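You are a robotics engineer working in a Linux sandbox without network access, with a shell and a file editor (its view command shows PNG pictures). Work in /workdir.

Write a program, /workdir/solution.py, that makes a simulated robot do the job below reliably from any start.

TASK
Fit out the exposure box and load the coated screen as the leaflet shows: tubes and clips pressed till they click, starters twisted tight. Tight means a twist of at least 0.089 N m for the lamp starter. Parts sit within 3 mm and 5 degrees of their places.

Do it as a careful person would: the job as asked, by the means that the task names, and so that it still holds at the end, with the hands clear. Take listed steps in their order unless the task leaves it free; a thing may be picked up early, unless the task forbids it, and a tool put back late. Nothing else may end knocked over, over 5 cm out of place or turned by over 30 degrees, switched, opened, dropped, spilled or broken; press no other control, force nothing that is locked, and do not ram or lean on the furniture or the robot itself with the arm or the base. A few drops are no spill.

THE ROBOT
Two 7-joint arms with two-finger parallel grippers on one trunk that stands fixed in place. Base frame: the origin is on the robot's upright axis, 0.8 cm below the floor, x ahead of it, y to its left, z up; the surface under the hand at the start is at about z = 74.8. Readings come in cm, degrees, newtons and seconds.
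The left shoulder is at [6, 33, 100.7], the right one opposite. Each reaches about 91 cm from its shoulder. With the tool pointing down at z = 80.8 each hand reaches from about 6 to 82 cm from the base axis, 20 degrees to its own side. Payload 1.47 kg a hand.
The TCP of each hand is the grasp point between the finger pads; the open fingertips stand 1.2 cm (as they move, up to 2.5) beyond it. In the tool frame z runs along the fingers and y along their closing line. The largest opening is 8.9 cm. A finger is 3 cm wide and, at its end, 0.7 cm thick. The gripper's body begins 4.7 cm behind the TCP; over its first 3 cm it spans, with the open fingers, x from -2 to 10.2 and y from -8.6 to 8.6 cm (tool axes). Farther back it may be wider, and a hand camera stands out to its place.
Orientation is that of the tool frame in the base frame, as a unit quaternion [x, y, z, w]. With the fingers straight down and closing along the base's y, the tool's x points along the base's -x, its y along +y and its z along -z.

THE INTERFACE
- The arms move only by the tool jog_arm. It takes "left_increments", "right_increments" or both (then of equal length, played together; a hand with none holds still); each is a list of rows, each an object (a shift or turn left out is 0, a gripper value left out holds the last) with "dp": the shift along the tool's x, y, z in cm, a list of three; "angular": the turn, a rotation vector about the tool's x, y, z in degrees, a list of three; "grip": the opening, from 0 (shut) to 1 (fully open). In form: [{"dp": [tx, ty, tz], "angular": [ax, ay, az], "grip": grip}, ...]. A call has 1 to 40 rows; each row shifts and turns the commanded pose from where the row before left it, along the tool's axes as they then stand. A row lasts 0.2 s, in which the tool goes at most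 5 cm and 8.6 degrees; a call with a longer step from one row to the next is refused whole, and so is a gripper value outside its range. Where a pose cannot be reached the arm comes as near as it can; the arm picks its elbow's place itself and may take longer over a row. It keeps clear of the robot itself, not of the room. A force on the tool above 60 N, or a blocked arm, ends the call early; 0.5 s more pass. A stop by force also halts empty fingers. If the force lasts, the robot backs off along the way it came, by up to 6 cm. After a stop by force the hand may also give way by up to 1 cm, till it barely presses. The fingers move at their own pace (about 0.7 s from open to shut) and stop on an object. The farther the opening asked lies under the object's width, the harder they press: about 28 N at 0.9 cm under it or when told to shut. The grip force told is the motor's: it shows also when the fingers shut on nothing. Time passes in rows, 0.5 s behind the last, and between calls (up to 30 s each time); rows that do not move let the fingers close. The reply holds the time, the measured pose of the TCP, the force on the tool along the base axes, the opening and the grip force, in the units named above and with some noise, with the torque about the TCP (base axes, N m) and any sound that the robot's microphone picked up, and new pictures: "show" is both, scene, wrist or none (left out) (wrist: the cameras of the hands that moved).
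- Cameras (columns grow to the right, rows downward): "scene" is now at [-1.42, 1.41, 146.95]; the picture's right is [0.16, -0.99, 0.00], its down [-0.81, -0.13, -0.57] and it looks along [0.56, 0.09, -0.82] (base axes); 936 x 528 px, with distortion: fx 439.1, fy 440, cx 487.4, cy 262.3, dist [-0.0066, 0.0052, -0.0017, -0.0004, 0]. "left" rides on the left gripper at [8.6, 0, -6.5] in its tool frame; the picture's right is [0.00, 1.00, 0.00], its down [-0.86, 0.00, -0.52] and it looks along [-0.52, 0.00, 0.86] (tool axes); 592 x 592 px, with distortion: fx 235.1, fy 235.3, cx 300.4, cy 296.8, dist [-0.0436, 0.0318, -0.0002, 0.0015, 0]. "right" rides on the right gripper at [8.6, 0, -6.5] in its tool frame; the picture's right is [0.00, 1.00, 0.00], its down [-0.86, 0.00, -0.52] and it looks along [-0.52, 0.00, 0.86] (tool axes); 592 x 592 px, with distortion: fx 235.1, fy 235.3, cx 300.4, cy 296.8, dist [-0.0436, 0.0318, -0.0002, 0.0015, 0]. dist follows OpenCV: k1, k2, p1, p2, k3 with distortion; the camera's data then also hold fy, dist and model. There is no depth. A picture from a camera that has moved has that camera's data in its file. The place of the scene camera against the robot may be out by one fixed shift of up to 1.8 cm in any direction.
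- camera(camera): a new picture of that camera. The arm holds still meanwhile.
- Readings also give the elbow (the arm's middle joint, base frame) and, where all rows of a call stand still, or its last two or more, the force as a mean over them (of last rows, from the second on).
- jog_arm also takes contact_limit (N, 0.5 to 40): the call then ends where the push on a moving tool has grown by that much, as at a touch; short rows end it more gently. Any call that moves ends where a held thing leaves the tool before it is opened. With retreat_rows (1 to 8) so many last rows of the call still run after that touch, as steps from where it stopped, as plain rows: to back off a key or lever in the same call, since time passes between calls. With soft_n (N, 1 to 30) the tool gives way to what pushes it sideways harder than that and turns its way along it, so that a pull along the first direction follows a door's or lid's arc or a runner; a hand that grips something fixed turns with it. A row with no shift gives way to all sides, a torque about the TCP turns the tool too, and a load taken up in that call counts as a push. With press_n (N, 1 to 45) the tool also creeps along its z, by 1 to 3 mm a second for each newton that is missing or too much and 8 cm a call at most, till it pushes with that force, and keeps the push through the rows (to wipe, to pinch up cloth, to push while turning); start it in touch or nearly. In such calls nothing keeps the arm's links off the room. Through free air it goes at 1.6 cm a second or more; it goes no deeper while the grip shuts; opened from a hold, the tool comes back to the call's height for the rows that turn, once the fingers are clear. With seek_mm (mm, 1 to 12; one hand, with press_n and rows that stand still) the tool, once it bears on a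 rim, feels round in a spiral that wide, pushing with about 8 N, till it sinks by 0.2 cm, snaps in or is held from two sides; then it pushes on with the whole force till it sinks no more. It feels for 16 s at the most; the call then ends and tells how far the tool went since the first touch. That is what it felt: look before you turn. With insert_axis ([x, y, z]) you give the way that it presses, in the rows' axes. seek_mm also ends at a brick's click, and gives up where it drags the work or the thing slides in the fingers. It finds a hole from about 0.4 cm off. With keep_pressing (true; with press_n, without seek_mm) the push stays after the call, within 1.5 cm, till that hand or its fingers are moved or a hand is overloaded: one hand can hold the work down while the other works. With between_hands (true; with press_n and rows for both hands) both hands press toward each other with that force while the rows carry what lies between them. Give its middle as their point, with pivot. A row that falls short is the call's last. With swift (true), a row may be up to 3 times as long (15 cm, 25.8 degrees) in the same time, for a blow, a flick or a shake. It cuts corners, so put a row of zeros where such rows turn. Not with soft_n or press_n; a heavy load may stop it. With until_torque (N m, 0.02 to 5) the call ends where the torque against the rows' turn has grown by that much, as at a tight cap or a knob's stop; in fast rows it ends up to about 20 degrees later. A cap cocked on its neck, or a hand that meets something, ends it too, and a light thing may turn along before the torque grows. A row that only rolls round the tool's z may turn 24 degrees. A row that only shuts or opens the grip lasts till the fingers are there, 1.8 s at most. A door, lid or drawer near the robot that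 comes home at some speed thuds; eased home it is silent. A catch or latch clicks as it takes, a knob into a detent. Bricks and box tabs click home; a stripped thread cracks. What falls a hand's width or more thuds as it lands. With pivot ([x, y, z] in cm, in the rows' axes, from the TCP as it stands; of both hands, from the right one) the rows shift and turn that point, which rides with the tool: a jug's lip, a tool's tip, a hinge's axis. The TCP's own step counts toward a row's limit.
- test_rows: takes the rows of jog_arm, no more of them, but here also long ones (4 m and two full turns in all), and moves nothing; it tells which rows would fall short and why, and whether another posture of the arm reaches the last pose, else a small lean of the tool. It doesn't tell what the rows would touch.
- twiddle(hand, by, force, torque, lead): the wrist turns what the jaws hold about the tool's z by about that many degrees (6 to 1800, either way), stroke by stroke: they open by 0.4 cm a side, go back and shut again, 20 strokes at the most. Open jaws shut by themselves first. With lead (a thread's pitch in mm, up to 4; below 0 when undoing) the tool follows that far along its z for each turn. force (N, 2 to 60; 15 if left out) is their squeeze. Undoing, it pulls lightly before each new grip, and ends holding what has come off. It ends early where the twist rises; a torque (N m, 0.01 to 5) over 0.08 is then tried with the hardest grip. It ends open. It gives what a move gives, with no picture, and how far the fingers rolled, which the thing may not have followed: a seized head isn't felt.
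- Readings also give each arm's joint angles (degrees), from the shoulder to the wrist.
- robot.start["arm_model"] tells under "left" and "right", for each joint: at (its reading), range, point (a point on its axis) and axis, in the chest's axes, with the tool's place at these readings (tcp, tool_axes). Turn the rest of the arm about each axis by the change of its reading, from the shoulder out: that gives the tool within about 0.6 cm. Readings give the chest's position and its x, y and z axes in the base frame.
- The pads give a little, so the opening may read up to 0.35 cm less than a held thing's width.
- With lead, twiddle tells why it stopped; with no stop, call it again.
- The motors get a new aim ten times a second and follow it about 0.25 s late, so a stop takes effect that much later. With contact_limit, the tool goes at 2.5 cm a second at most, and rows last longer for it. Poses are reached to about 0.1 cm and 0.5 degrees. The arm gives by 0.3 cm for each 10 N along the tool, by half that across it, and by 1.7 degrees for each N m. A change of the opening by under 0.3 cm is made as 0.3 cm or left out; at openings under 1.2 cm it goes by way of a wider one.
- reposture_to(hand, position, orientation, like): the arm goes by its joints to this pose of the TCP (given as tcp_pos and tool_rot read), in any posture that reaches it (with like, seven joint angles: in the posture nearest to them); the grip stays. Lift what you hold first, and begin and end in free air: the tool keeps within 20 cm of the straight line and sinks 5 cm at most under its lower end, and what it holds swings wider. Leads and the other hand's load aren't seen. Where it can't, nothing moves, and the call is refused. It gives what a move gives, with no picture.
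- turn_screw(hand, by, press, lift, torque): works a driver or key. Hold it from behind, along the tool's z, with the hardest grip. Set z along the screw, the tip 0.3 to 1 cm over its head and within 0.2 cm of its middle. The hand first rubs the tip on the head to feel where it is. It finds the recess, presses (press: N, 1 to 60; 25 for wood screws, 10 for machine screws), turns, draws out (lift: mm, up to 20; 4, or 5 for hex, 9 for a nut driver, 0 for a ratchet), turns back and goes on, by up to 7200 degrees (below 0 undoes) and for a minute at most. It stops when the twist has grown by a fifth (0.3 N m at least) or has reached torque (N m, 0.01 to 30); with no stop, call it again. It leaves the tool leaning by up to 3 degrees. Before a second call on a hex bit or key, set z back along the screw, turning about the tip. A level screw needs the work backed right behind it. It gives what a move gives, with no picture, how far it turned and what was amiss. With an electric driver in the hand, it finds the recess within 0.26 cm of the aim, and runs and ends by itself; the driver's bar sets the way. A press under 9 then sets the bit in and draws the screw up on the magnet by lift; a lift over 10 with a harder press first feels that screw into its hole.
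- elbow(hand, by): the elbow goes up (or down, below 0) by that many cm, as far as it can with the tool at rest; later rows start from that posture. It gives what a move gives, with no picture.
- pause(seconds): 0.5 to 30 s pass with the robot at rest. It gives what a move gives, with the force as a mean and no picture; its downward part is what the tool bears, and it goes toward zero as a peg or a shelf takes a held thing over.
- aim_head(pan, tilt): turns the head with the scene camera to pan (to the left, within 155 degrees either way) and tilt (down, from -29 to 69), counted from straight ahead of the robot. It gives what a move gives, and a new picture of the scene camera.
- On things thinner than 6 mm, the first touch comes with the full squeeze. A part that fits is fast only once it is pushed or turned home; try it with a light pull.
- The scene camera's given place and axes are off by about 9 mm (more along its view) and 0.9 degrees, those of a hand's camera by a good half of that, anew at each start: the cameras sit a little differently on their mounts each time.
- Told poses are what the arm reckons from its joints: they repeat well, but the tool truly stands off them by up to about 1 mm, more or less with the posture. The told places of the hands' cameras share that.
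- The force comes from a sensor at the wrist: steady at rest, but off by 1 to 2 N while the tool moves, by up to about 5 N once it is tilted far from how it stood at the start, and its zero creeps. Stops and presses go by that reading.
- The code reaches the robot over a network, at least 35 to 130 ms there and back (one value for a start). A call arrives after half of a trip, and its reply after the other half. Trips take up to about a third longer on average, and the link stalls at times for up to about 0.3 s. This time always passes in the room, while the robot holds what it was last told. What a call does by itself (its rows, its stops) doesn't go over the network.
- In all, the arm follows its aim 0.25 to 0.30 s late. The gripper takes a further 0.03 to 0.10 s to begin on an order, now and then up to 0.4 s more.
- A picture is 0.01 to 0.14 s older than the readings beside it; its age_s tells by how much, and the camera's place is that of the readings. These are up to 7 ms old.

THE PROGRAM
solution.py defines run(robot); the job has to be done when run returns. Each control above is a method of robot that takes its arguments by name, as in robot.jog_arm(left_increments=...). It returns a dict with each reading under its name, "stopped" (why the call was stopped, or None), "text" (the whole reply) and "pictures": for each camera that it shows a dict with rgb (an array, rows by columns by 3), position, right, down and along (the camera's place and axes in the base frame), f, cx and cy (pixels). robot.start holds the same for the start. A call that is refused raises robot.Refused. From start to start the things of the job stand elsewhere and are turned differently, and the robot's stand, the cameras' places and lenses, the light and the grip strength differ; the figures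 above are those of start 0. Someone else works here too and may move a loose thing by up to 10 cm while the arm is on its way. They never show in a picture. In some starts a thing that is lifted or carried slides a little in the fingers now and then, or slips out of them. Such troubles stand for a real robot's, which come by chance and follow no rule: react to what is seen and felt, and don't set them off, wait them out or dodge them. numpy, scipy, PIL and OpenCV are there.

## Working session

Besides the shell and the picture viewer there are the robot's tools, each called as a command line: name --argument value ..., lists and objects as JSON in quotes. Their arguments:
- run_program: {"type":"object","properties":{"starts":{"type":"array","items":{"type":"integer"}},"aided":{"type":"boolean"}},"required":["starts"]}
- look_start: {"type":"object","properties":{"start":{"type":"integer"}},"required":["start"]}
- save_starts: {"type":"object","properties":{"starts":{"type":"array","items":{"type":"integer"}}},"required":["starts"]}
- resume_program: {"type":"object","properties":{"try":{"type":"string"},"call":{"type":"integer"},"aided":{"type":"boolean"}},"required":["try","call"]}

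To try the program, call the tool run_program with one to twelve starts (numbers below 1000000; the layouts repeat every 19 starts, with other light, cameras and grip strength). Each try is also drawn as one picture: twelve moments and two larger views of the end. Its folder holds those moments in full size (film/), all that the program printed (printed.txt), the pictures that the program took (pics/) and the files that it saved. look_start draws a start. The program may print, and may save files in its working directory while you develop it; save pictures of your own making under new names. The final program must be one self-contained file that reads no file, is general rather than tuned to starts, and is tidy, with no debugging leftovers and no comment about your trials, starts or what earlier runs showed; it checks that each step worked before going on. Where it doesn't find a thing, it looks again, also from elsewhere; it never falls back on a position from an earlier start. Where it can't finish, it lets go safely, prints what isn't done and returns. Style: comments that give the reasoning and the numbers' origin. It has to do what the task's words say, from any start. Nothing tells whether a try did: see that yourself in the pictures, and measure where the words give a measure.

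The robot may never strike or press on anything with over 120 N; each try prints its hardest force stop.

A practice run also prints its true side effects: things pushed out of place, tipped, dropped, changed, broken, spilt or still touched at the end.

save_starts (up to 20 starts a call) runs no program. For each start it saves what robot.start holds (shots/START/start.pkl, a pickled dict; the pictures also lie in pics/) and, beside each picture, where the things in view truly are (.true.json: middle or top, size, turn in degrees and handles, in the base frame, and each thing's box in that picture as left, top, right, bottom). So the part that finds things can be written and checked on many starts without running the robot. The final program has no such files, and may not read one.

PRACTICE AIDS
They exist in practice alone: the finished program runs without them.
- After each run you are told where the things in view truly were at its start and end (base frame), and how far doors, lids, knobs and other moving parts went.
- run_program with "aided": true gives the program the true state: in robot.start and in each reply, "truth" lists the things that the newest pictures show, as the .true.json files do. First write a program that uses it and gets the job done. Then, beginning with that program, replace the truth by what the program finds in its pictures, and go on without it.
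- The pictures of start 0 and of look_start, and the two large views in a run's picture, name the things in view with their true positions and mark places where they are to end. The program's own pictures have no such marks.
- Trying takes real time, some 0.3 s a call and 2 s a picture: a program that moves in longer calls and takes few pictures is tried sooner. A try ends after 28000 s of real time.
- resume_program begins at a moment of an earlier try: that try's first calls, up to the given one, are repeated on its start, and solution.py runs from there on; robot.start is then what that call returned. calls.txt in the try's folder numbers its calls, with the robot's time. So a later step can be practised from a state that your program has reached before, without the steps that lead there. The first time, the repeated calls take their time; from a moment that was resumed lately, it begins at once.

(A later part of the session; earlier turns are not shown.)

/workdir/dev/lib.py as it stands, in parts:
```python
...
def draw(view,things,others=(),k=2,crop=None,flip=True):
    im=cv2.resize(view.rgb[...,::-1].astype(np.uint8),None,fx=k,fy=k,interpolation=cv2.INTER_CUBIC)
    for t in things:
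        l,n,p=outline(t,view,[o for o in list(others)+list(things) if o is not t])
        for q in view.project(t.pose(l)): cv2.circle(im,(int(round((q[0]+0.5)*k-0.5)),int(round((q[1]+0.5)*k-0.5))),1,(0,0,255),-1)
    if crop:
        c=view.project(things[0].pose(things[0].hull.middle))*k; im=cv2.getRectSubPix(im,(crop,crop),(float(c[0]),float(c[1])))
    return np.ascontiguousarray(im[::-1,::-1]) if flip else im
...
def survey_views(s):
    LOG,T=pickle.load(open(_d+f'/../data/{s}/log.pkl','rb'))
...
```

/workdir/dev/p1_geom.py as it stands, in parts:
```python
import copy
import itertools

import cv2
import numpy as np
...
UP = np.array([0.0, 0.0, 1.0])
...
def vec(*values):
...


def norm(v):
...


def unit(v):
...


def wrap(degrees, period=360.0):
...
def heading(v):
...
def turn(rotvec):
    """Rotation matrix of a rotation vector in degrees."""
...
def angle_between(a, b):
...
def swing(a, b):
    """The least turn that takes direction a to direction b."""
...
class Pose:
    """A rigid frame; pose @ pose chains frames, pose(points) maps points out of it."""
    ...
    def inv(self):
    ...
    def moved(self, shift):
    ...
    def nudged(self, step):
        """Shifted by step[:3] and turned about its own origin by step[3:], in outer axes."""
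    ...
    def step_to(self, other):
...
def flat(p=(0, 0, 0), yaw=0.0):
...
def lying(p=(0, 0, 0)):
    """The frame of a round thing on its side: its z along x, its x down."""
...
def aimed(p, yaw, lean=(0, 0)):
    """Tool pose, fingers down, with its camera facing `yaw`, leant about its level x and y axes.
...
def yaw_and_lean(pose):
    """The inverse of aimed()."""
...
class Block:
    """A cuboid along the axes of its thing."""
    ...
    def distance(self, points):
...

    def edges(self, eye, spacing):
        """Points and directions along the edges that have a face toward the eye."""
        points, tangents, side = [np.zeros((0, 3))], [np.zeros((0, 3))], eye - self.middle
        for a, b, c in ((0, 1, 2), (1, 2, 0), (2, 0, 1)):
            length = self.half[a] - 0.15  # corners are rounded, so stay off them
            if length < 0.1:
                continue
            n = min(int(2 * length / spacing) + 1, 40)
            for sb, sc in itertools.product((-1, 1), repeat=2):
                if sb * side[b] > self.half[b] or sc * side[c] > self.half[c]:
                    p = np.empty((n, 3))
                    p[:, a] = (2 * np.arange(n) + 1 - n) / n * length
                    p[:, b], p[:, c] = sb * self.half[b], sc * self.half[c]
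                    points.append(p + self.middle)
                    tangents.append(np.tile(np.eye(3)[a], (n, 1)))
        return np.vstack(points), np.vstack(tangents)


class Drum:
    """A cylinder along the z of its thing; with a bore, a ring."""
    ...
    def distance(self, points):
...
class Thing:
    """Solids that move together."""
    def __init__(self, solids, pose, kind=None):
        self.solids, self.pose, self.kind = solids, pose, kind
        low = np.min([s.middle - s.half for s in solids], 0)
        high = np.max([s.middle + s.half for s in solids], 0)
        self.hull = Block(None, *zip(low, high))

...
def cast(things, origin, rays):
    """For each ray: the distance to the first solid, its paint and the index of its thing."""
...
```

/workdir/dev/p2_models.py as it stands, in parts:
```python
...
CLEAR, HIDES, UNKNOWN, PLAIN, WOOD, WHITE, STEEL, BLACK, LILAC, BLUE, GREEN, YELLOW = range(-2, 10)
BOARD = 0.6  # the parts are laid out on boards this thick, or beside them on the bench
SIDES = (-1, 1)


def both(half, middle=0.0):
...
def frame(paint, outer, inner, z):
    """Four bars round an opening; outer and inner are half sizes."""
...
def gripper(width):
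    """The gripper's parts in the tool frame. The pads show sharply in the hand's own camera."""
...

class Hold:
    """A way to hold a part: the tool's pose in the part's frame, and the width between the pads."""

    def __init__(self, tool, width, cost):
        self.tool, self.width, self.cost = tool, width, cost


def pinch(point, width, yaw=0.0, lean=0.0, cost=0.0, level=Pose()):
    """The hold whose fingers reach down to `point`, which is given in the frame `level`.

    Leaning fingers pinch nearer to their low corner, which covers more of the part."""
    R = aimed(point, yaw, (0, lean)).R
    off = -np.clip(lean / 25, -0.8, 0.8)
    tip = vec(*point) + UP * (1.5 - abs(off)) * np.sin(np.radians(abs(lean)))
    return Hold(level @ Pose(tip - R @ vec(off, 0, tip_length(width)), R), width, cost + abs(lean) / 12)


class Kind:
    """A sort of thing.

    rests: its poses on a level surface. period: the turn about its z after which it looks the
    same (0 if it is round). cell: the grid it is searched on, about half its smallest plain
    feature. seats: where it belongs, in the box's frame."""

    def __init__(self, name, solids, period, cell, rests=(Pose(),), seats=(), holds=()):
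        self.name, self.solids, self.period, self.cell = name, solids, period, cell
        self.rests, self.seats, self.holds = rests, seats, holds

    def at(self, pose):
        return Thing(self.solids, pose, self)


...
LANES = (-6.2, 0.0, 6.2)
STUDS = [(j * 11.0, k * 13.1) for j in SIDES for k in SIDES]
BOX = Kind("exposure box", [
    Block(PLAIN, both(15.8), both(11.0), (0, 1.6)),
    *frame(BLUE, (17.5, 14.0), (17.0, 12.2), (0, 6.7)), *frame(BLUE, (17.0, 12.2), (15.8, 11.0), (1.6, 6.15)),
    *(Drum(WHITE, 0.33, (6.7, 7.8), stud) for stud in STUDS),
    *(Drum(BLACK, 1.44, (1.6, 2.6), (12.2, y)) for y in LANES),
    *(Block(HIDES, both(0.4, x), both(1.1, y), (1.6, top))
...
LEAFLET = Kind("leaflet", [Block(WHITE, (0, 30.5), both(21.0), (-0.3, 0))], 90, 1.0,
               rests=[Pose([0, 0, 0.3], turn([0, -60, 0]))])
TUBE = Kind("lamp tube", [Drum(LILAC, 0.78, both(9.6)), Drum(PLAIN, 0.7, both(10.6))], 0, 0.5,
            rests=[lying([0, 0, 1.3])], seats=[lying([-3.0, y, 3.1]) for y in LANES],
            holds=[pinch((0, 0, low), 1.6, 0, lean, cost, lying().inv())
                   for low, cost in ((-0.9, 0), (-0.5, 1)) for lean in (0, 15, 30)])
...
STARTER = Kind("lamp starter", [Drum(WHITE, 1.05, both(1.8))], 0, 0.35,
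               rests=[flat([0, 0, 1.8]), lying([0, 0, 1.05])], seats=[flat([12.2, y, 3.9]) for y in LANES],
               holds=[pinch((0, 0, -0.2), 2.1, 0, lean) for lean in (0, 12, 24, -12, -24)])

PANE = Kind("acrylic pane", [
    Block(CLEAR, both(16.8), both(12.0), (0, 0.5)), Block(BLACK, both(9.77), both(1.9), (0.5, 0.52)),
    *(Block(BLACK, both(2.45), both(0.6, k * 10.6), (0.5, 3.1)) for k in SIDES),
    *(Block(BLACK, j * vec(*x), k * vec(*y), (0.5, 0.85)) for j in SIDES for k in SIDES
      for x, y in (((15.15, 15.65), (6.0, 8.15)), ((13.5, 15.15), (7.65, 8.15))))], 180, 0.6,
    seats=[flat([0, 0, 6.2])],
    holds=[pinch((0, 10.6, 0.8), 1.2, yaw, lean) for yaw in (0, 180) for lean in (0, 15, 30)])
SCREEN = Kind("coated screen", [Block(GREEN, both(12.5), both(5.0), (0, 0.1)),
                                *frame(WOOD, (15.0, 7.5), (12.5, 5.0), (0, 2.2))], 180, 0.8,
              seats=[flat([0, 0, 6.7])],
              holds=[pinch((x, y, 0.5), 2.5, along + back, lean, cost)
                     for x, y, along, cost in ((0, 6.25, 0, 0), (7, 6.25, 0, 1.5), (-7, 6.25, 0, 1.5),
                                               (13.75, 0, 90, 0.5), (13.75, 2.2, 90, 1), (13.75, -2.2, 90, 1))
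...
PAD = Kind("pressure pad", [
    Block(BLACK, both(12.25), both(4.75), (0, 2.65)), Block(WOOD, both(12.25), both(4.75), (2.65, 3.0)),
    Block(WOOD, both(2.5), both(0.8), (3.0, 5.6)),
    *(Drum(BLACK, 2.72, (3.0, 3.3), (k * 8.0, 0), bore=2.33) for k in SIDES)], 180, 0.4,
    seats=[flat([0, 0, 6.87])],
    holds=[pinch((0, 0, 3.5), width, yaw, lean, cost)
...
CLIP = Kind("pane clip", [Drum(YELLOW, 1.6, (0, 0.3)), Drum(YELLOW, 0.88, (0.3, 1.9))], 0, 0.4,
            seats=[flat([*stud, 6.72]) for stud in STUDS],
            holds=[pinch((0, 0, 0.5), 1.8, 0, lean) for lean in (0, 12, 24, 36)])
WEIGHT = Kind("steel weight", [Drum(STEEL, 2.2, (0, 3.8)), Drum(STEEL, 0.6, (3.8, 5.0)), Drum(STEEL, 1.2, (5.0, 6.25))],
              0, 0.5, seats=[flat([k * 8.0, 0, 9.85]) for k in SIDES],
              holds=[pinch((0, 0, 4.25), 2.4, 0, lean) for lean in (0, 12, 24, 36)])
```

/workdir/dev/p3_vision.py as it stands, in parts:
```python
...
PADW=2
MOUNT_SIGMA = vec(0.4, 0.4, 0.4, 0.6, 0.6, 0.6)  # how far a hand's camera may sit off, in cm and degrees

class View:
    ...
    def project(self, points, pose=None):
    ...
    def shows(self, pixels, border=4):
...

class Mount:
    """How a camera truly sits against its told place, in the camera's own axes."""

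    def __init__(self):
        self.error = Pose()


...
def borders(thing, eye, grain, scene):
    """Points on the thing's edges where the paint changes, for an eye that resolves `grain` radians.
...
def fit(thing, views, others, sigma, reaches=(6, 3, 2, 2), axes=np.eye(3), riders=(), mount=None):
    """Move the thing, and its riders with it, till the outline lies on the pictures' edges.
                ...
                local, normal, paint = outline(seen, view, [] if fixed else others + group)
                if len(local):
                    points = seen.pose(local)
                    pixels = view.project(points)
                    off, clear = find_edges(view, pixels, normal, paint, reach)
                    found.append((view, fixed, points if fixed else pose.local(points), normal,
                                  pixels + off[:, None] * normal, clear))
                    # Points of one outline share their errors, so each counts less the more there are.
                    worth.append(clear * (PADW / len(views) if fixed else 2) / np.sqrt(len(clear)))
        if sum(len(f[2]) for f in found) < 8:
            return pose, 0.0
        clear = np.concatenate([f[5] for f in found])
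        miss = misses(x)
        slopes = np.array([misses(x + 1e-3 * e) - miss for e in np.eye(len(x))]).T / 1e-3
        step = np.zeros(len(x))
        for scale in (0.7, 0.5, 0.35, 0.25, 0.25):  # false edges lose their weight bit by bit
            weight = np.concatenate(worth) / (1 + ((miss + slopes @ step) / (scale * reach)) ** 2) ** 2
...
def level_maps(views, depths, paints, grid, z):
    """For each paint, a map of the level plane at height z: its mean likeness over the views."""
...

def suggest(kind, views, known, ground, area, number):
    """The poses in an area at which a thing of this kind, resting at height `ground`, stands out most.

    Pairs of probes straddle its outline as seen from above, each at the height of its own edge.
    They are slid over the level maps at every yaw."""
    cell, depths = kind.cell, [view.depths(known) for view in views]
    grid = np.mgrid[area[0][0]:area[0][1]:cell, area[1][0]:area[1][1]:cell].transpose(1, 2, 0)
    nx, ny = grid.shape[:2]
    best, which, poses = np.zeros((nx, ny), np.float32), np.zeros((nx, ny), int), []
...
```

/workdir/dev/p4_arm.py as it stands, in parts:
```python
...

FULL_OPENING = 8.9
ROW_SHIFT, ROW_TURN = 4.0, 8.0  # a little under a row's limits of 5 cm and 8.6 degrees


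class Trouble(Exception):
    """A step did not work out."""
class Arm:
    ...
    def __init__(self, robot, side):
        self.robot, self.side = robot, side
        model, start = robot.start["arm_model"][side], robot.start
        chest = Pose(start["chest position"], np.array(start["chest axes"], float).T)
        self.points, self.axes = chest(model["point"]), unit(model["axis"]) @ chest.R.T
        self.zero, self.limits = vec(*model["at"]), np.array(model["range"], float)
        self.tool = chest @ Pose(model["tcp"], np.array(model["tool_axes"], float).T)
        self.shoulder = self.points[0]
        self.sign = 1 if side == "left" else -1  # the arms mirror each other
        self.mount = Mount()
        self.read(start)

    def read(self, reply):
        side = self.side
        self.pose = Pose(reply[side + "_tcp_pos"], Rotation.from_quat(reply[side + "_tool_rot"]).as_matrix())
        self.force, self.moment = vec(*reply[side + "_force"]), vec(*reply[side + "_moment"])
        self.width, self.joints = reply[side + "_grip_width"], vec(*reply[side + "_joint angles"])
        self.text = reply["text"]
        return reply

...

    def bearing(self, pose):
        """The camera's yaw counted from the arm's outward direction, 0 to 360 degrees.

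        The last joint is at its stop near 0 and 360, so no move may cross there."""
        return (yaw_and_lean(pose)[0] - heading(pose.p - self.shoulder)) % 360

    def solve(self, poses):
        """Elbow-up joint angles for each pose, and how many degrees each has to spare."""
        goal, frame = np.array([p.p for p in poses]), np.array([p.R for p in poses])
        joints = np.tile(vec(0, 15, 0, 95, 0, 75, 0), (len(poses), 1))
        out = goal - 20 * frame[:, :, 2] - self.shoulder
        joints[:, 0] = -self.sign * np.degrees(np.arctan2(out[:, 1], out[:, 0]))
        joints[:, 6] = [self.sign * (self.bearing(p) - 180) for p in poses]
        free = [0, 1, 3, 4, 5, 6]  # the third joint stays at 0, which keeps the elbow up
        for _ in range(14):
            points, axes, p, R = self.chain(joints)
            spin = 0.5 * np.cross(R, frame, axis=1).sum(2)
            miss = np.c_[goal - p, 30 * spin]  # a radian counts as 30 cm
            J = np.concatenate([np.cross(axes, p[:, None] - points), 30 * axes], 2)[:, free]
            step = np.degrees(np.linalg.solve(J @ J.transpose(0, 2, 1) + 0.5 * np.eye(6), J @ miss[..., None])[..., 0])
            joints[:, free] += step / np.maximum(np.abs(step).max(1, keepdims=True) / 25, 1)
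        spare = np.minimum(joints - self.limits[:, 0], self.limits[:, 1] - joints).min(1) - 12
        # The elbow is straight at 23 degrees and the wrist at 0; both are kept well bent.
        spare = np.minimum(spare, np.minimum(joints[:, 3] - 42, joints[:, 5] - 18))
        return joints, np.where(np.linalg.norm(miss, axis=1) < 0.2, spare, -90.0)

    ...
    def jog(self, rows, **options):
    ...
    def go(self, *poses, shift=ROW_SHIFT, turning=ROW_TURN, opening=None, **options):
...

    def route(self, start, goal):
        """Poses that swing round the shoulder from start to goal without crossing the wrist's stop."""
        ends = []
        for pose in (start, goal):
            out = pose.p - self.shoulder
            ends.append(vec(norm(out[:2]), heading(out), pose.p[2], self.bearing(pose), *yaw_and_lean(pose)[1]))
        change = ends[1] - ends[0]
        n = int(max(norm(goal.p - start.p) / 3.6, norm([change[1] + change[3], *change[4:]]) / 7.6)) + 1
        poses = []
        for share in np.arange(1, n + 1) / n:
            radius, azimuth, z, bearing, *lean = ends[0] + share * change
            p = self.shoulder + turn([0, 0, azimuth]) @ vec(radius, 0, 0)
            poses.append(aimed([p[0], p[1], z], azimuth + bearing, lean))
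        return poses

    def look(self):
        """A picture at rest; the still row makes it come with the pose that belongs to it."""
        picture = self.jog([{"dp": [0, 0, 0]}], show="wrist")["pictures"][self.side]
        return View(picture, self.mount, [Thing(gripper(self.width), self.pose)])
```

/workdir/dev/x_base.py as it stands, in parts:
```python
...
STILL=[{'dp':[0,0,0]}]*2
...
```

```bash
cd /workdir/dev; python3 - <<'E'
s=open('p3_vision.py').read()
s=s.replace("PADW=2\n","").replace("(PADW / len(views)","(4 / len(views)")
open('p3_vision.py','w').write(s)

s=open('p1_geom.py').read()
s=s.replace('''    def edges(self, eye, spacing):
        """Points and directions along the edges that have''','''    def cloud(self):
        """Points all through it, the closer together the smaller it is."""
        steps = [np.linspace(-h, h, 2 * int(np.sqrt(h) + 0.6) + 1) for h in self.half]
        return np.array(list(itertools.product(*steps))) + self.middle

    def edges(self, eye, spacing):
        """Points and directions along the edges that have''')
s=s.replace('''    def edges(self, eye, spacing):
        """Points and directions along the rims''','''    def cloud(self):
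        ring = [vec(0, 0, 0)] + [flat(yaw=yaw)([self.radius, 0, 0]) for yaw in range(0, 360, 45)]
        heights = np.linspace(-self.half[2], self.half[2], 2 * int(np.sqrt(self.half[2]) + 0.7) + 1)
        return np.array([p + z * UP for p in ring for z in heights]) + self.middle

    def edges(self, eye, spacing):
        """Points and directions along the rims''')
s=s.replace('''    def at(self, pose):
        twin''','''    @functools.cached_property
    def cloud(self):
        return np.vstack([s.cloud() for s in self.solids])

    def at(self, pose):
        twin''').replace('import copy\n','import copy\nimport functools\n')
open('p1_geom.py','w').write(s)

s=open('p2_models.py').read()
s=s.replace('''class Hold:''','''@functools.lru_cache(None)
def hand_cloud(width):
    """Points all over the hand: the gripper, its camera and stalk, its motor and the wrist."""
    return Thing(gripper(width) + [
        Block(HIDES, (6.0, 10.6), both(2.3), (-9.0, -4.7)), Block(HIDES, (2.0, 10.6), both(1.0), (-17.0, -9.0)),
        Block(HIDES, (-5.5, 3.8), both(5.2), (-18.0, -8.0)), Drum(HIDES, 5.5, (-32.0, -18.0))], Pose()).cloud


class Hold:''')
s=s.replace('''    feature. seats: where it belongs, in the box's frame."""

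    def __init__(self, name, solids, period, cell, rests=(Pose(),), seats=(), holds=()):
        self.name, self.solids, self.period, self.cell = name, solids, period, cell
        self.rests, self.seats, self.holds = rests, seats, holds

    def at(self, pose):
        return Thing(self.solids, pose, self)
''','''    feature. seats: where it belongs, in the frame of its base. lead: how far above its seat it
    first comes between its guides."""

    def __init__(self, name, solids, period, cell, rests=(Pose(),), base=None, seats=(), lead=0.0, holds=()):
        self.name, self.solids, self.period, self.cell, self.rests = name, solids, period, cell, rests
        self.base, self.seats, self.lead, self.holds = base, seats, lead, holds

    def at(self, pose):
        return Thing(self.solids, pose, self)

    def twins(self, pose, either_end=False):
        """The poses in which it looks just as in this one."""
        if not self.period and abs(pose.axis[2]) < 0.99:  # a round thing's x is counted from straight down
            pose = pose @ flat(yaw=heading(-UP @ pose.R))
        ends = [pose, pose @ END_FOR_END] if either_end else [pose]
        return [end @ flat(yaw=yaw) for end in ends for yaw in range(0, 360, self.period or 15)]
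''')
s=s.replace("SIDES = (-1, 1)\n","SIDES = (-1, 1)\nEND_FOR_END = Pose(R=turn([180, 0, 0]))\n")
s=s.replace("rests=[lying([0, 0, 1.3])], seats=[lying([-3.0, y, 3.1]) for y in LANES],","rests=[lying([0, 0, 1.3])], base=BOX, seats=[lying([-3.0, y, 3.1]) for y in LANES], lead=1.9,")
s=s.replace('''lying([0, 0, 1.05])], seats=[flat([12.2, y, 3.9]) for y in LANES],
               holds=[pinch((0, 0, -0.2), 2.1, 0, lean) for lean in (0, 12, 24, -12, -24)])''','''lying([0, 0, 1.05])],
               base=BOX, seats=[flat([12.2, y, 3.9]) for y in LANES], lead=0.5,
               holds=[pinch((0, 0, 0.2), 2.1, 0, lean) for lean in (0, 12, 24)])
# One that lies is taken across its foot half, which leaves the top half free for the other hand.
CROSSWISE = pinch((-1.5, 0, -0.8), 2.1, level=lying().inv())''')
s=s.replace("    seats=[flat([0, 0, 6.2])],","    base=BOX, seats=[flat([0, 0, 6.2])], lead=0.8,")
s=s.replace("seats=[flat([0, 0, 6.7])],","base=PANE, seats=[flat([0, 0, 0.5])], lead=0.6,")
s=s.replace("    seats=[flat([0, 0, 6.87])],","    base=SCREEN, seats=[flat([0, 0, 0.17])], lead=2.1,")
s=s.replace("seats=[flat([*stud, 6.72]) for stud in STUDS],","base=BOX, seats=[flat([*stud, 6.72]) for stud in STUDS], lead=1.1,")
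s=s.replace("0, 0.5, seats=[flat([k * 8.0, 0, 9.85]) for k in SIDES],","0, 0.5, base=PAD, seats=[flat([k * 8.0, 0, 3.0]) for k in SIDES], lead=0.35,")
s+='''
ORDER = (TUBE, STARTER, PANE, CLIP, SCREEN, PAD, WEIGHT)  # the steps of the leaflet

# The two cradles and the piece of board under a tube that waits, in a level frame at the tube's middle.
RACK = [Block(CLEAR, both(9.0), both(3.0), (-1.9, -1.3)),
        *(Block(CLEAR, both(0.7, k * 7.3), both(1.4), (-1.3, 0.0)) for k in SIDES)]
# The robot's own trunk and shoulders, which a carried part must not sweep into.
TRUNK = [Drum(CLEAR, 16.0, (0, 150)), Block(CLEAR, (-5, 14), both(42), (84, 112))]
'''
open('p2_models.py','w').write(s)

s=open('p4_arm.py').read()
s=s.replace('''        self.mount = Mount()
        self.read(start)''','''        self.mount = Mount()
        self.part = self.grasp = None  # what it holds, and that part's pose in the tool frame
        self.clicked = False
        self.read(start)''')
s=s.replace('''        self.text = reply["text"]
''','''        self.clicked |= bool(re.search("heard.*(snap|click)", reply["text"]))
        if self.part:
            self.part.pose = self.pose @ self.grasp
''')
a=s.index('    def bearing('); b=s.index('        free = [0, 1')
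s=s[:a]+'''    def bearings(self, poses):
        """The camera's yaw counted from the arm's outward direction, 0 to 360 degrees.

        The last joint is at its stop near 0 and 360, so no move may cross there."""
        out, R = np.array([p.p - self.shoulder for p in poses]), np.array([p.R for p in poses])
        yaw = np.arctan2(-R[:, 1, 0] - R[:, 0, 1], R[:, 1, 1] - R[:, 0, 0])
        return np.degrees(yaw - np.arctan2(out[:, 1], out[:, 0])) % 360

    def polar(self, radius, azimuth, z, bearing=180.0, *lean):
        """A tool pose told from the shoulder."""
        p = flat(self.shoulder, azimuth)([radius, 0, 0])
        return aimed([p[0], p[1], z], azimuth + bearing, lean or (0, 0))

    def solve(self, poses):
        """Elbow-up joint angles for each pose, and how many degrees each has to spare."""
        goal, wanted = np.array([p.p for p in poses]), np.array([p.R for p in poses])
        joints = np.tile(vec(0, 15, 0, 95, 0, 75, 0), (len(poses), 1))
        out, bearing = goal - 20 * wanted[:, :, 2] - self.shoulder, self.bearings(poses)
        joints[:, 0] = -self.sign * np.degrees(np.arctan2(out[:, 1], out[:, 0]))
        joints[:, 6] = self.sign * (bearing - 180)
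'''+s[b:]
s=s.replace("np.cross(R, frame, axis=1)","np.cross(R, wanted, axis=1)")
s=s.replace("        spare = np.minimum(spare, np.minimum(joints[:, 3] - 42, joints[:, 5] - 18))\n","        spare = np.min([spare, joints[:, 3] - 42, joints[:, 5] - 18, 158 - np.abs(bearing - 180)], 0)\n")
a=s.index('    def route('); b=s.index('    def look(')
s=s[:a]+'''    def route(self, start, goal, z, tuck):
        """Poses at height z that swing round the shoulder from over start to over goal.

        The turning is done no farther out than `tuck`, and never across the wrist's stop."""
        marks = [vec(norm((p.p - self.shoulder)[:2]), heading(p.p - self.shoulder), z, bearing, *yaw_and_lean(p)[1])
                 for p, bearing in zip((start, goal), self.bearings([start, goal]))]
        marks[1:1] = [np.r_[min(mark[0], tuck), mark[1:]] for mark in marks]
        poses = [self.polar(*marks[0])]
        for one, other in zip(marks, marks[1:]):
            change = other - one
            way = np.hypot(change[0], max(one[0], other[0]) * np.radians(change[1]))
            n = int(np.ceil(1.1 * max(way / ROW_SHIFT, norm([change[1] + change[3], *change[4:]]) / ROW_TURN)))
            poses += [self.polar(*(one + change * (k + 1) / n)) for k in range(n)]
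        return poses

    def nudge(self, shift, spin=(0, 0, 0)):
        """One small step in base axes, and two still rows for a steady force reading."""
        R = self.pose.R
        return self.jog([{"dp": (vec(*shift) @ R).tolist(), "angular": (vec(*spin) @ R).tolist()}, STILL, STILL])

    def settle(self, pose):
        """Take out what the joints' play has left of a move to this pose."""
        for _ in range(3):
            miss = self.pose.step_to(pose)
            if norm(miss[:3]) < 0.04 and norm(miss[3:]) < 0.25:
                break
            self.go(pose, shift=0.5, turning=2.0)

'''+s[b:]
s=s.replace('self.jog([{"dp": [0, 0, 0]}], show','self.jog([STILL], show').replace("FULL_OPENING = 8.9\n",'FULL_OPENING = 8.9\nSTILL = {"dp": [0, 0, 0]}\n')
open('p4_arm.py','w').write(s)
s=open('p1_geom.py').read().replace('import itertools\n','import itertools\nimport re\n'); open('p1_geom.py','w').write(s)
E
cat > p5_bench.py <<'E'


# ---------------------------------------------------------------- what stands where

BENCH_GUESS = 74.3  # the bench is at about 74.8, and the robot stands up to 1 cm higher or lower
WORK_AREA = ((15, 110), (-85, 105))  # all that the two arms can reach in front of the robot
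SURE = 0.42  # share of its outline that a thing shows at least; look-alikes stay well under it
LOOSE = (0.5, 0.5, 0.4, 8, 8, 8)  # how far a found thing may be off its first guess, cm and degrees
FIXED = 1e-3


class Bench:
    """What is known to stand where."""

    def __init__(self):
        self.box = None
        self.fixtures = [Thing(TRUNK, Pose())]
        self.loose = []
        self.fitted = {}  # seat: the part in it
        self.spots = []  # points known to be level, where a part can be put down for a moment

    @property
    def level(self):
        return self.box.pose.p[2] if self.box else BENCH_GUESS

    def things(self, but=None):
        return [t for t in (self.box, *self.fixtures, *self.loose, *self.fitted.values()) if t and t is not but]

    def base(self, kind):
        """The thing that parts of this kind sit on."""
        return self.box if kind.base is BOX else self.fitted[kind.base.seats[0]]

    def missing(self, kind):
        return len(kind.seats) - sum(t.kind is kind for t in self.things())

    def room(self, cloud, poses, but=None):
        """For each pose, how near the points that ride with it come to anything."""
        points = np.vstack([pose(cloud) for pose in poses])
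        gaps = points[:, 2] - self.level
        low, high = points.min(0) - 3, points.max(0) + 3
        for thing in self.things(but):
            corners = thing.pose(thing.hull.cloud())
            if (corners.max(0) > low).all() and (corners.min(0) < high).all():
                near = points[:, 2] < corners[:, 2].max() + 3
                gaps[near] = np.minimum(gaps[near], thing.distance(points[near]))
        return np.minimum(gaps.reshape(len(poses), -1).min(1), 3)

    def find(self, kind, views, count, grounds, sigma=LOOSE):
        """Up to `count` things of a kind, besides the known ones, that the views surely show."""
        known, tried, found = self.things(), [], []
        for ground in grounds:
            for pose in suggest(kind, views, known, self.level + ground, WORK_AREA, 2 * count + 4):
                near = [view for view in views if view.shows(view.project(pose.p), -20)]
                tried.append(fit(kind.at(pose), near, known, sigma))
        for pose, share in sorted(tried, key=lambda result: -result[1]):
            thing = kind.at(pose)
            solid = [t for t in known + found if t.kind]
            if share > SURE and all(t.distance(pose(thing.cloud)).min() > -0.55 for t in solid):
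                found.append(thing)
        return found[:count]

    def review(self, views, grounds=(BOARD,)):
        """Bring the loose parts up to date with the views: forget what has gone and find what is missing."""
        for part in self.loose[:]:
            middle, others = part.pose(part.hull.middle), self.things(part)
            plain = [view for view in views if view.sees(middle, others)]
            if len(plain) > 1:
                part.pose, share = fit(part, plain, others, LOOSE)
                if share < SURE:
                    self.loose.remove(part)
        for kind in (SCREEN, PANE, PAD, TUBE, CLIP, WEIGHT, STARTER):  # the plainest first: they explain most
            if self.missing(kind):
                self.loose += self.find(kind, views, self.missing(kind), grounds)
        for part in self.loose:
            level_out(part)

    def move_box(self, pose):
        """The fitted parts go along with the box."""
        change = pose @ self.box.pose.inv()
        for thing in (self.box, *self.fitted.values()):
            thing.pose = change @ thing.pose

    def follow_box(self, views):
        """Fix the box anew. Each arm's told poses are off in their own way, and pressing can shift it."""
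        pose, share = fit(self.box, views, self.things(), (0.3, 0.3, 0.1, FIXED, FIXED, 0.5),
                          riders=list(self.fitted.values()))
        if share < SURE:
            raise Trouble("the box is not where it was")
        self.move_box(pose)


def level_out(part):
    """A resting part is level, or propped on a board's edge. Any much smaller tilt is noise."""
    rest = max(part.kind.rests, key=lambda r: -abs(r.axis[2] - part.pose.axis[2]))
    axis = part.pose.axis
    wanted = unit([*axis[:2], 0]) * rest.axis[0] + UP * rest.axis[2]
    if angle_between(axis, wanted) < 0.5 * np.degrees(BOARD / (2 * part.hull.half.max())):
        part.pose = part.pose.nudged(np.r_[0, 0, 0, swing(axis, wanted)])


# ---------------------------------------------------------------- planning

Option = collections.namedtuple("Option", "cost arm hold pose opening")  # pose: the part's, as it is held
Move = collections.namedtuple("Move", "cost part take put seat")  # no seat: it is only put down on the way
NO_WAY = 1e3
DETOUR = 4.0  # the cost of putting a part down and taking it anew; 12 degrees of lean cost 1


class Planner:
    """Chooses arms, holds and ways that are within reach and clear of everything."""

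    def __init__(self, bench, arms):
        self.bench, self.arms = bench, arms

    def options(self, part, poses, holds, twist=0):
        """The cheapest Option for each arm and hold, of those that serve the part at one of the poses."""
        best = {}
        for hold in holds:
            usable = [pose for pose in poses if (pose @ hold.tool).axis[2] < -0.5]
            turns = np.linspace(0, -twist, 1 + twist // 25)
            tools = [pose @ flat(yaw=yaw) @ hold.tool for pose in usable for yaw in turns]
            if not tools:
                continue
            shape = (len(usable), len(turns))
            # The fingers come in with 0.8 cm to spare on each side, or with 0.3 where it is cramped.
            openings = (hold.width + 1.6, hold.width + 0.6)
            room = np.array([self.bench.room(hand_cloud(w), tools, part).reshape(shape).min(1) for w in openings])
            cramp = np.where(room > 0.08, 4 * np.maximum(0.7 - room, 0), NO_WAY) + [[0.0], [1.0]]
            lean = np.array([angle_between(tool.axis, -UP) for tool in tools[::len(turns)]])
            for arm in self.arms:
                spare = np.minimum(arm.solve(tools)[1], arm.solve([t.moved(9 * UP) for t in tools])[1] + 4)
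                spare = spare.reshape(shape).min(1)
                wound = np.abs(arm.bearings(tools) - 180).reshape(shape).max(1)
                cost = hold.cost + cramp.min(0) + lean / 12 + wound / 300
                cost += np.where(spare > 0, np.maximum(15 - spare, 0) / 6, NO_WAY)
                k = np.argmin(cost)
                if cost[k] < NO_WAY:
                    best[arm, hold] = Option(cost[k], arm, hold, usable[k], openings[cramp[:, k].argmin()])
        return best

    def takes(self, part):
        kind = part.kind
        if kind is STARTER and abs(part.pose.axis[2]) < 0.7:
            poses = kind.twins(part.pose, either_end=not part.ends_known)
            return self.options(part, [pose for pose in poses if abs(pose.R[2, 1]) < 0.1], [CROSSWISE])
        return self.options(part, kind.twins(part.pose, kind is TUBE), kind.holds)

    def puts(self, part, seat):
        kind = part.kind
        poses = kind.twins(self.bench.base(kind).pose @ seat, kind is TUBE)
        return self.options(part, poses, kind.holds, twist=105 if kind is STARTER else 0)

    def stopovers(self, part):
        """For each spot, the Options for setting the part down there and for taking it from there."""
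        kind = part.kind
        rests = [kind.rests[0].moved(spot) for spot in self.bench.spots]
        above = part.cloud[kind.rests[0](part.cloud)[:, 2] > 0.25]
        return [self.options(part, kind.twins(rest, kind is TUBE), kind.holds)
                for rest in rests if self.bench.room(above * [1.2, 1.2, 1], [rest], part)[0] > 0.15]

    def best_move(self, part, seat, takes, puts, stopovers):
        """The first leg of the cheapest way that gets a part to a seat."""
        moves = [Move(NO_WAY, part, None, None, seat)]
        for take, put in itertools.product(takes.values(), puts.values()):
            same_hand = take.arm is put.arm
            if (same_hand and take.hold is put.hold) or (not same_hand and take.hold is CROSSWISE):
                # A clip's hole is so tight that one taken aslant is better stood level first.
                aslant = DETOUR + 2 if part.kind is CLIP and part.pose.axis[2] < 0.995 else 0
                moves.append(Move(take.cost + put.cost + aslant, part, take, put, seat))
        for there in stopovers:
            onward = min((there[key].cost + puts[key].cost for key in puts.keys() & there.keys()), default=NO_WAY)
            moves += [Move(takes[key].cost + there[key].cost + DETOUR + onward, part, takes[key], there[key], None)
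                      for key in takes.keys() & there.keys()]
        return min(moves, key=lambda move: move.cost)

    def next_move(self, kind):
        """Pair the loose parts with the empty seats as cheaply as can be, and begin with the easiest."""
        parts = [part for part in self.bench.loose if part.kind is kind]
        seats = [seat for seat in kind.seats if seat not in self.bench.fitted]
        takes = {part: self.takes(part) for part in parts}
        puts = {seat: self.puts(min(parts, key=lambda p: norm(p.pose.p - self.bench.base(kind).pose(seat.p))), seat)
                for seat in seats}
        for roundabout in (False, True):
            stopovers = self.stopovers(parts[0].at(Pose())) if roundabout else []
            table = {(part, seat): self.best_move(part, seat, takes[part], puts[seat], stopovers)
                     for part in parts for seat in seats}
            moves = min(([table[pair] for pair in zip(parts, order)]
                         for order in itertools.permutations(seats, len(parts))),
                        key=lambda pairing: sum(move.cost for move in pairing))
            if max(move.cost for move in moves) < 2 * DETOUR:
                break
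        move = min(moves, key=lambda move: move.cost)
        if move.cost >= NO_WAY:
            raise Trouble(f"no hand can take a {kind.name} to its place")
        return move

    def route(self, arm, goal):
        """The lowest way to a pose that keeps the hand and its load clear of everything."""
        cloud = hand_cloud(np.ceil(min(arm.width, 8.0)))
        if arm.part:
            cloud = np.vstack([cloud, arm.grasp(arm.part.cloud)])
        # 8.5 cm is over any loose part, also one that was moved unseen.
        floor = max(max(p.p[2], p.p[2] - p(cloud)[:, 2].min() + self.bench.level + 8.5) for p in (arm.pose, goal))
        for lift, tuck in itertools.product((0, 1.5, 3, 5, 7, 10, 15), (99, 66, 56, 46)):
            poses = arm.route(arm.pose, goal, floor + lift, tuck)
            if self.bench.room(cloud, poses).min() > 1.2 and arm.solve(poses)[1].min() > -9:
                return poses + [goal]
        raise Trouble("there is no free way for the arm")

    def viewpoints(self, arm, target, distance, number=3):
        """Poses from which the hand's camera sees a point, from as different sides as the arm allows."""
        poses, flaws = [], []
        for yaw, lean, more in itertools.product(range(0, 360, 12), (0, 20, -15), (0, 8)):
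            tool = aimed((0, 0, 0), yaw, (0, lean))
            # The camera sits at (8.6, 0, -6.5); a ray 24 degrees off the tool's axis passes the fingers well.
            poses.append(tool.moved(target - tool(vec(8.6, 0, -6.5) + (distance + more) * turn([0, -24, 0])[:, 2])))
            flaws.append(abs(lean) / 3 + more)
        usable = (arm.solve(poses)[1] > 5) & (self.bench.room(hand_cloud(8.0), poses) > 2.9)
        usable &= [norm((pose.p - arm.shoulder)[:2]) > 26 for pose in poses]
        poses, flaws = [pose for pose, ok in zip(poses, usable) if ok], np.array(flaws)[usable]
        if not poses:
            return []
        eyes = np.array([pose([8.6, 0, -6.5]) for pose in poses])
        chosen = [int(np.argmin(arm.bearings(poses) / 8 + flaws))]
        while len(chosen) < number:
            apart = np.min([np.linalg.norm(eyes - eyes[k], axis=1) for k in chosen], 0)
            chosen.append(int(np.argmax(apart - flaws)))
        return sorted((poses[k] for k in chosen), key=lambda pose: arm.bearings([pose])[0])
E
python3 - <<'E'
s=open('p1_geom.py').read().replace('import copy\n','import collections\nimport copy\n').replace('''        self.solids, self.pose, self.kind = solids, pose, kind
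''','''        self.solids, self.pose, self.kind = solids, pose, kind
        self.ends_known = False  # a starter's two ends look alike; only its socket tells them apart
'''); open('p1_geom.py','w').write(s)
s=open('p2_models.py').read().replace("width, cost + abs(lean) / 12)","width, cost)"); open('p2_models.py','w').write(s)
s=open('p3_vision.py').read().replace('''

class Mount:''','''
    def sees(self, point, things):
        """Whether a point is well inside the picture, with none of the things in front of it."""
        way = point - self.pose.p
        hidden = cast([*self.hand, *things], self.pose.p, unit(way)[None])[0][0] < norm(way)
        return self.shows(self.project(point), 15) and not hidden


class Mount:'''); open('p3_vision.py','w').write(s)
E
cat >> lib.py <<'E'
KINDS={k.name:k for k in (BOX,)+ORDER}
def from_truth(t):
    k=KINDS[t['name']]; c=vec(*t['centre']); h=t['foot_top_z'][1]-t['foot_top_z'][0]
    if k is TUBE or (k is STARTER and h<3.3): return k.at(flat(c,t['yaw'])@lying())
    if k is STARTER: return k.at(flat(c))
    th=k.at(Pose()); return k.at(flat(c-th.hull.middle,t['yaw']))
E
cat > /tmp/t4.py <<'E'
import sys,time; sys.path.insert(0,'dev')
from lib import *
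cv2.setNumThreads(1)
for s in map(int,sys.argv[1:]):
    sc,V,T=survey_views(s); B=Bench(); t0=time.time()
    B.box=B.find(BOX,[sc],1,[0],(2,2,1,FIXED,FIXED,4))[0]
    lf=B.find(LEAFLET,[sc],1,[0],(2,2,.5,FIXED,FIXED,6)); B.fixtures+=lf
    yaw0=wrap(B.box.pose.yaw-T[0]['yaw'])
    if abs(yaw0)>90: B.box.pose=B.box.pose@flat(yaw=180)
    for side,ids in (('left',(0,1,2,3)),('right',(1,2,3,4))):
        W=[V[side][i] for i in ids]
        B.box.pose,sh=fit(B.box,W,[],(2,2,2,.01,.01,3) if side=='left' else (.1,.1,.05,FIXED,FIXED,.2),(32,20,14,10,6,4,3,2,2),mount=W[0].mount)
    B.review(V['left']+V['right']); o=[]
    for t in T[1:]:
        c=[(norm(p.pose(p.hull.middle)-t['centre']),angle_between(p.pose.axis,UP)) for p in B.loose if p.kind.name==t['name']]
        e,tl=min(c) if c else (99,0); o.append('%s%.2f%s'%(t['name'].split()[1][:2],e,'' if tl%90<0.01 else '(%.0f/%d)'%(tl,t['tilt'])))
    print(s,'%.0f'%yaw0,[l.pose.p for l in lf],*o,'%.0fs'%(time.time()-t0))
    if lf: pickle.dump([(t.kind.name,t.pose.p,t.pose.R) for t in B.things() if t.kind],open(f'data/{s}/found.pkl','wb'))
E
cd ..; export OMP_NUM_THREADS=1 OPENBLAS_NUM_THREADS=1; python3 /tmp/t4.py 20 23 29 30 31 > /tmp/o1 2>&1 & python3 /tmp/t4.py 32 33 34 35 36 > /tmp/o2 2>&1; wait; cat /tmp/o1 /tmp/o2
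```

```text
20 -0 [] pa0.10 sc0.07(2/2) pa0.09(4/4) we0.14(8/9) we0.10 tu0.08 tu0.08(90/10) tu0.09 st8.92(90/0) st3.78(90/0) st0.05(90/90) cl0.30(6/22) cl0.19 cl0.12 cl0.16(6/14) 12s
23 1 [array([91.35, -1.81, 75.42])] pa0.19 sc0.18 pa0.16 we0.12 we0.21 tu0.17 tu0.15(90/10) tu0.09 st0.18 st9.44 st14.77 cl0.20 cl0.19 cl0.17 cl0.28 12s
29 -0 [array([81.02, 23.08, 74.66])] pa0.12 sc0.17 pa0.08(1/0) we0.13 we0.12 tu0.05(90/10) tu0.11(90/10) tu0.06 st0.03(81/100) st0.08(90/90) st5.15(90/0) cl0.10 cl0.17 cl0.09 cl0.11 11s
30 1 [array([76.04, 40.51, 76.47])] pa0.09 sc0.08 pa0.13(2/3) we11.31 we0.06 tu0.08(90/10) tu0.03(89/10) tu0.05(90/10) st6.25 st0.16 st5.41 cl0.04 cl0.18(6/16) cl0.16 cl0.14 12s
31 0 [array([81.75, -4.87, 77.06])] pa0.13 sc0.13(2/2) pa0.06(5/4) we0.18 we0.20 tu0.09(90/10) tu0.06(90/10) tu0.11(90/10) st99.00 st99.00 st99.00 cl0.08 cl0.10 cl0.11 cl0.08 11s
32 -0 [array([87.97,  1.39, 73.6 ])] pa0.14 sc0.10 pa0.23(2/3) we0.28 we0.20 tu0.13(90/10) tu0.09 tu0.18(90/10) st0.16 st4.97(90/0) st0.12(90/90) cl0.12 cl0.17 cl0.09 cl0.21 11s
33 -0 [array([86.9 , 36.  , 75.41])] pa0.06 sc0.17 pa0.16(2/2) we0.11 we0.05(3/0) tu0.07 tu0.03(89/10) tu0.08(90/10) st99.00 st99.00 st99.00 cl0.15 cl0.11(7/17) cl0.16 cl0.21 12s
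34 -0 [array([82.03, 11.16, 75.22])] pa0.09 sc0.09 pa0.07(5/6) we13.79 we0.11 tu0.10(90/10) tu0.09(90/10) tu0.08(90/10) st0.09 st7.04 st0.10 cl0.15 cl0.12 cl0.21 cl0.24 11s
35 1 [array([73.13, 31.89, 74.26])] pa0.08 sc0.19 pa0.15(3/3) we11.27 we0.10 tu0.15(90/10) tu0.08(90/10) tu0.06(90/10) st99.00 st99.00 st99.00 cl0.11 cl0.14 cl0.07 cl0.08 11s
36 -0 [array([76.02, 24.96, 76.35])] pa0.11 sc0.09 pa0.08(3/2) we0.22 we0.04 tu0.11 tu0.08(90/10) tu0.10 st0.10(90/90) st4.99(90/0) st0.07(90/90) cl0.11 cl0.19 cl0.10(8/17) cl0.05 11s
```

```bash
cd /workdir/dev; python3 - <<'E'
s=open('p3_vision.py').read()
a=s.index('def suggest(')
s=s[:a]+'''def suggest(model, views, known, ground, number):
    """The poses at which a thing stands out most, resting like `model` on a ground at that height.

    Pairs of probes straddle its outline as seen from above, each at the height of its own edge.
    They are slid over the level maps at every yaw."""
    cell, depths = model.kind.cell, [view.depths(known) for view in views]
    grid = np.stack(np.meshgrid(*(np.arange(*span, cell) for span in WORK_AREA), indexing="ij"), -1)
    nx, ny = grid.shape[:2]
    points, _, out, paint = borders(model, 400 * UP, cell / 1600, [model])
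    some = np.concatenate([np.random.default_rng(0).choice(np.flatnonzero(paint == p), min(n, 40), replace=False)
                           for p, n in zip(*np.unique(paint, return_counts=True))])
    points, out, paint = points[some], out[some], paint[some]
    level = np.round(points[:, 2] / cell).astype(int)
    radius = np.hypot(points[:, 0], points[:, 1]).max()
    rim = int(radius / cell) + 4
    maps = {(p, k): np.pad(m, rim, constant_values=np.nan) for k in set(level)
            for p, m in level_maps(views, depths, set(paint[level == k]), grid, ground + k * cell).items()}
    period = model.kind.period or (0 if model.pose.axis[2] > 0.9 else 180)
    best, best_yaw = np.zeros((2, nx, ny), np.float32)
    for yaw in np.arange(-period / 2, period / 2 + 0.1, np.degrees(cell / radius)):
        score = np.zeros((nx, ny), np.float32)
        inner, outer = (np.round(flat(yaw=yaw)(points + gap * cell * out)[:, :2] / cell).astype(int) + rim
                        for gap in (-0.7, 1.2))
        for p, k, (a, b), (c, d) in zip(paint, level, inner, outer):
            rise = maps[p, k][a:a + nx, b:b + ny] - maps[p, k][c:c + nx, d:d + ny]
            score += np.fmax(rise / (np.abs(rise) + 0.25), -0.2)  # no pair may outvote the rest
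        best_yaw[score > best] = yaw
        best = np.maximum(best, score)
    found = []
    while len(found) < number and best.max() > 0:
        a, b = np.unravel_index(np.argmax(best), best.shape)
        found.append(flat([*grid[a, b], ground], best_yaw[a, b]) @ model.pose)
        best[max(a - 3, 0):a + 4, max(b - 3, 0):b + 4] = 0
    return found
'''
s=s.replace("MOUNT_SIGMA = vec(","WORK_AREA = ((15, 110), (-85, 105))  # all that the two arms can reach in front of the robot\nMOUNT_SIGMA = vec(")
open('p3_vision.py','w').write(s)
s=open('p5_bench.py').read()
s=s.replace("WORK_AREA = ((15, 110), (-85, 105))  # all that the two arms can reach in front of the robot\n","")
s=s.replace('''        for ground in grounds:
            for pose in suggest(kind, views, known, self.level + ground, WORK_AREA, 2 * count + 4):''','''        for ground, rest in itertools.product(grounds, kind.rests):
            for pose in suggest(kind.at(rest), views, known, self.level + ground, count + 5):''').replace("(0.5, 0.5, 0.4, 8, 8, 8)","(0.5, 0.5, 0.4, 15, 15, 15)")
open('p5_bench.py','w').write(s)
E
cat > /tmp/t5.py <<'E'
import sys,time; sys.path.insert(0,'dev')
from lib import *
ims=[]
for s in (30,34,35):
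    sc,V,T=survey_views(s); B=Bench(); B.box=from_truth(T[0])
    for side,ids in (('left',(0,1,2,3)),('right',(1,2,3,4))):
        W=[V[side][i] for i in ids]
        B.box.pose,sh=fit(B.box,W,[],(2,2,2,.01,.01,3) if side=='left' else (.1,.1,.05,FIXED,FIXED,.2),(32,20,14,10,6,4,3,2,2),mount=W[0].mount)
    w=from_truth(T[4]); W=V['left']+V['right']; U=[v for v in W if v.sees(w.pose([0,0,5]),[B.box])]
    print(s,w.pose.p,[p.p[:2].round() for p in suggest(WEIGHT.at(Pose()),W,[B.box],B.level+.6,9)])
    p,sh=fit(w,U,[B.box],LOOSE); print(p.p-w.pose.p,sh,['%.2f'%fit(w.at(p),[v],[B.box],[FIXED]*6,(2,))[1] for v in U])
    ims+=[draw(v,[w.at(p)],[B.box],k=3,crop=240) for v in (U*2)[:6]]
cv2.imwrite('tmp/a.png',grid(ims,6))
sc,V,T=survey_views(20); B=Bench(); B.box=B.find(BOX,[sc],1,[0],(2,2,1,FIXED,FIXED,4))[0]
for p in suggest(LEAFLET.at(LEAFLET.rests[0]),[sc],[B.box],B.level,6)+[flat([78,20,B.level],0)@LEAFLET.rests[0]]:
    q,sh=fit(LEAFLET.at(p),[sc],[B.box],(2,2,.5,FIXED,FIXED,6),(12,8,4,2)); print(p.p,round(p.yaw),q.p,round(q.yaw),round(sh,2))
E
cd ..; python3 /tmp/t5.py
```

```text
30 [58.9   7.9  73.67] [array([62., -3.]), array([74.,  6.]), array([74.,  8.]), array([ 68., -10.]), array([70., -8.]), array([73.,  3.]), array([71., -4.]), array([100.,  64.]), array([72.,  1.])]
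[ 0.06  0.03 -0.13] 0.551124632358551 ['0.83', '0.76', '0.51', '0.50', '0.53', '0.34', '0.49', '0.62']
34 [66.   -9.3  73.58] [array([ 61., -22.]), array([ 23., -46.]), array([ 76., -15.]), array([ 78., -14.]), array([50., 48.]), array([76., 56.]), array([51., 42.]), array([42., 54.]), array([ 70., -34.])]
[ 0.1  -0.5  -0.08] 0.6228811144828796 ['0.50', '0.46', '0.75', '0.75', '0.65', '0.61', '0.62', '0.72']
35 [57.2   9.7  73.88] [array([58., -2.]), array([73.,  6.]), array([20., 36.]), array([72.,  4.]), array([100.,  39.]), array([69.,  0.]), array([64., -8.]), array([70.,  2.]), array([38., 64.])]
[ 0.03 -0.49 -0.09] 0.5459591746330261 ['0.48', '0.54', '0.75', '0.45', '0.51', '0.46', '0.60', '0.70']
[36.   87.   74.65] -36 [36.78 87.01 74.68] -35 0.18
[32.   81.   74.65] -36 [32.41 81.16 74.69] -36 0.13
[23.    3.   74.65] 8 [23.7   2.84 74.76] 5 0.19
[25.   -1.   74.65] 19 [25.74 -1.05 74.71] 20 0.13
[27.   74.   74.65] -34 [27.12 73.85 74.63] -37 0.16
[23.    9.   74.65] 11 [23.63  8.01 74.71] 11 0.12
[78.   20.   74.65] 0 [78.66 20.11 74.87] -3 0.8
```

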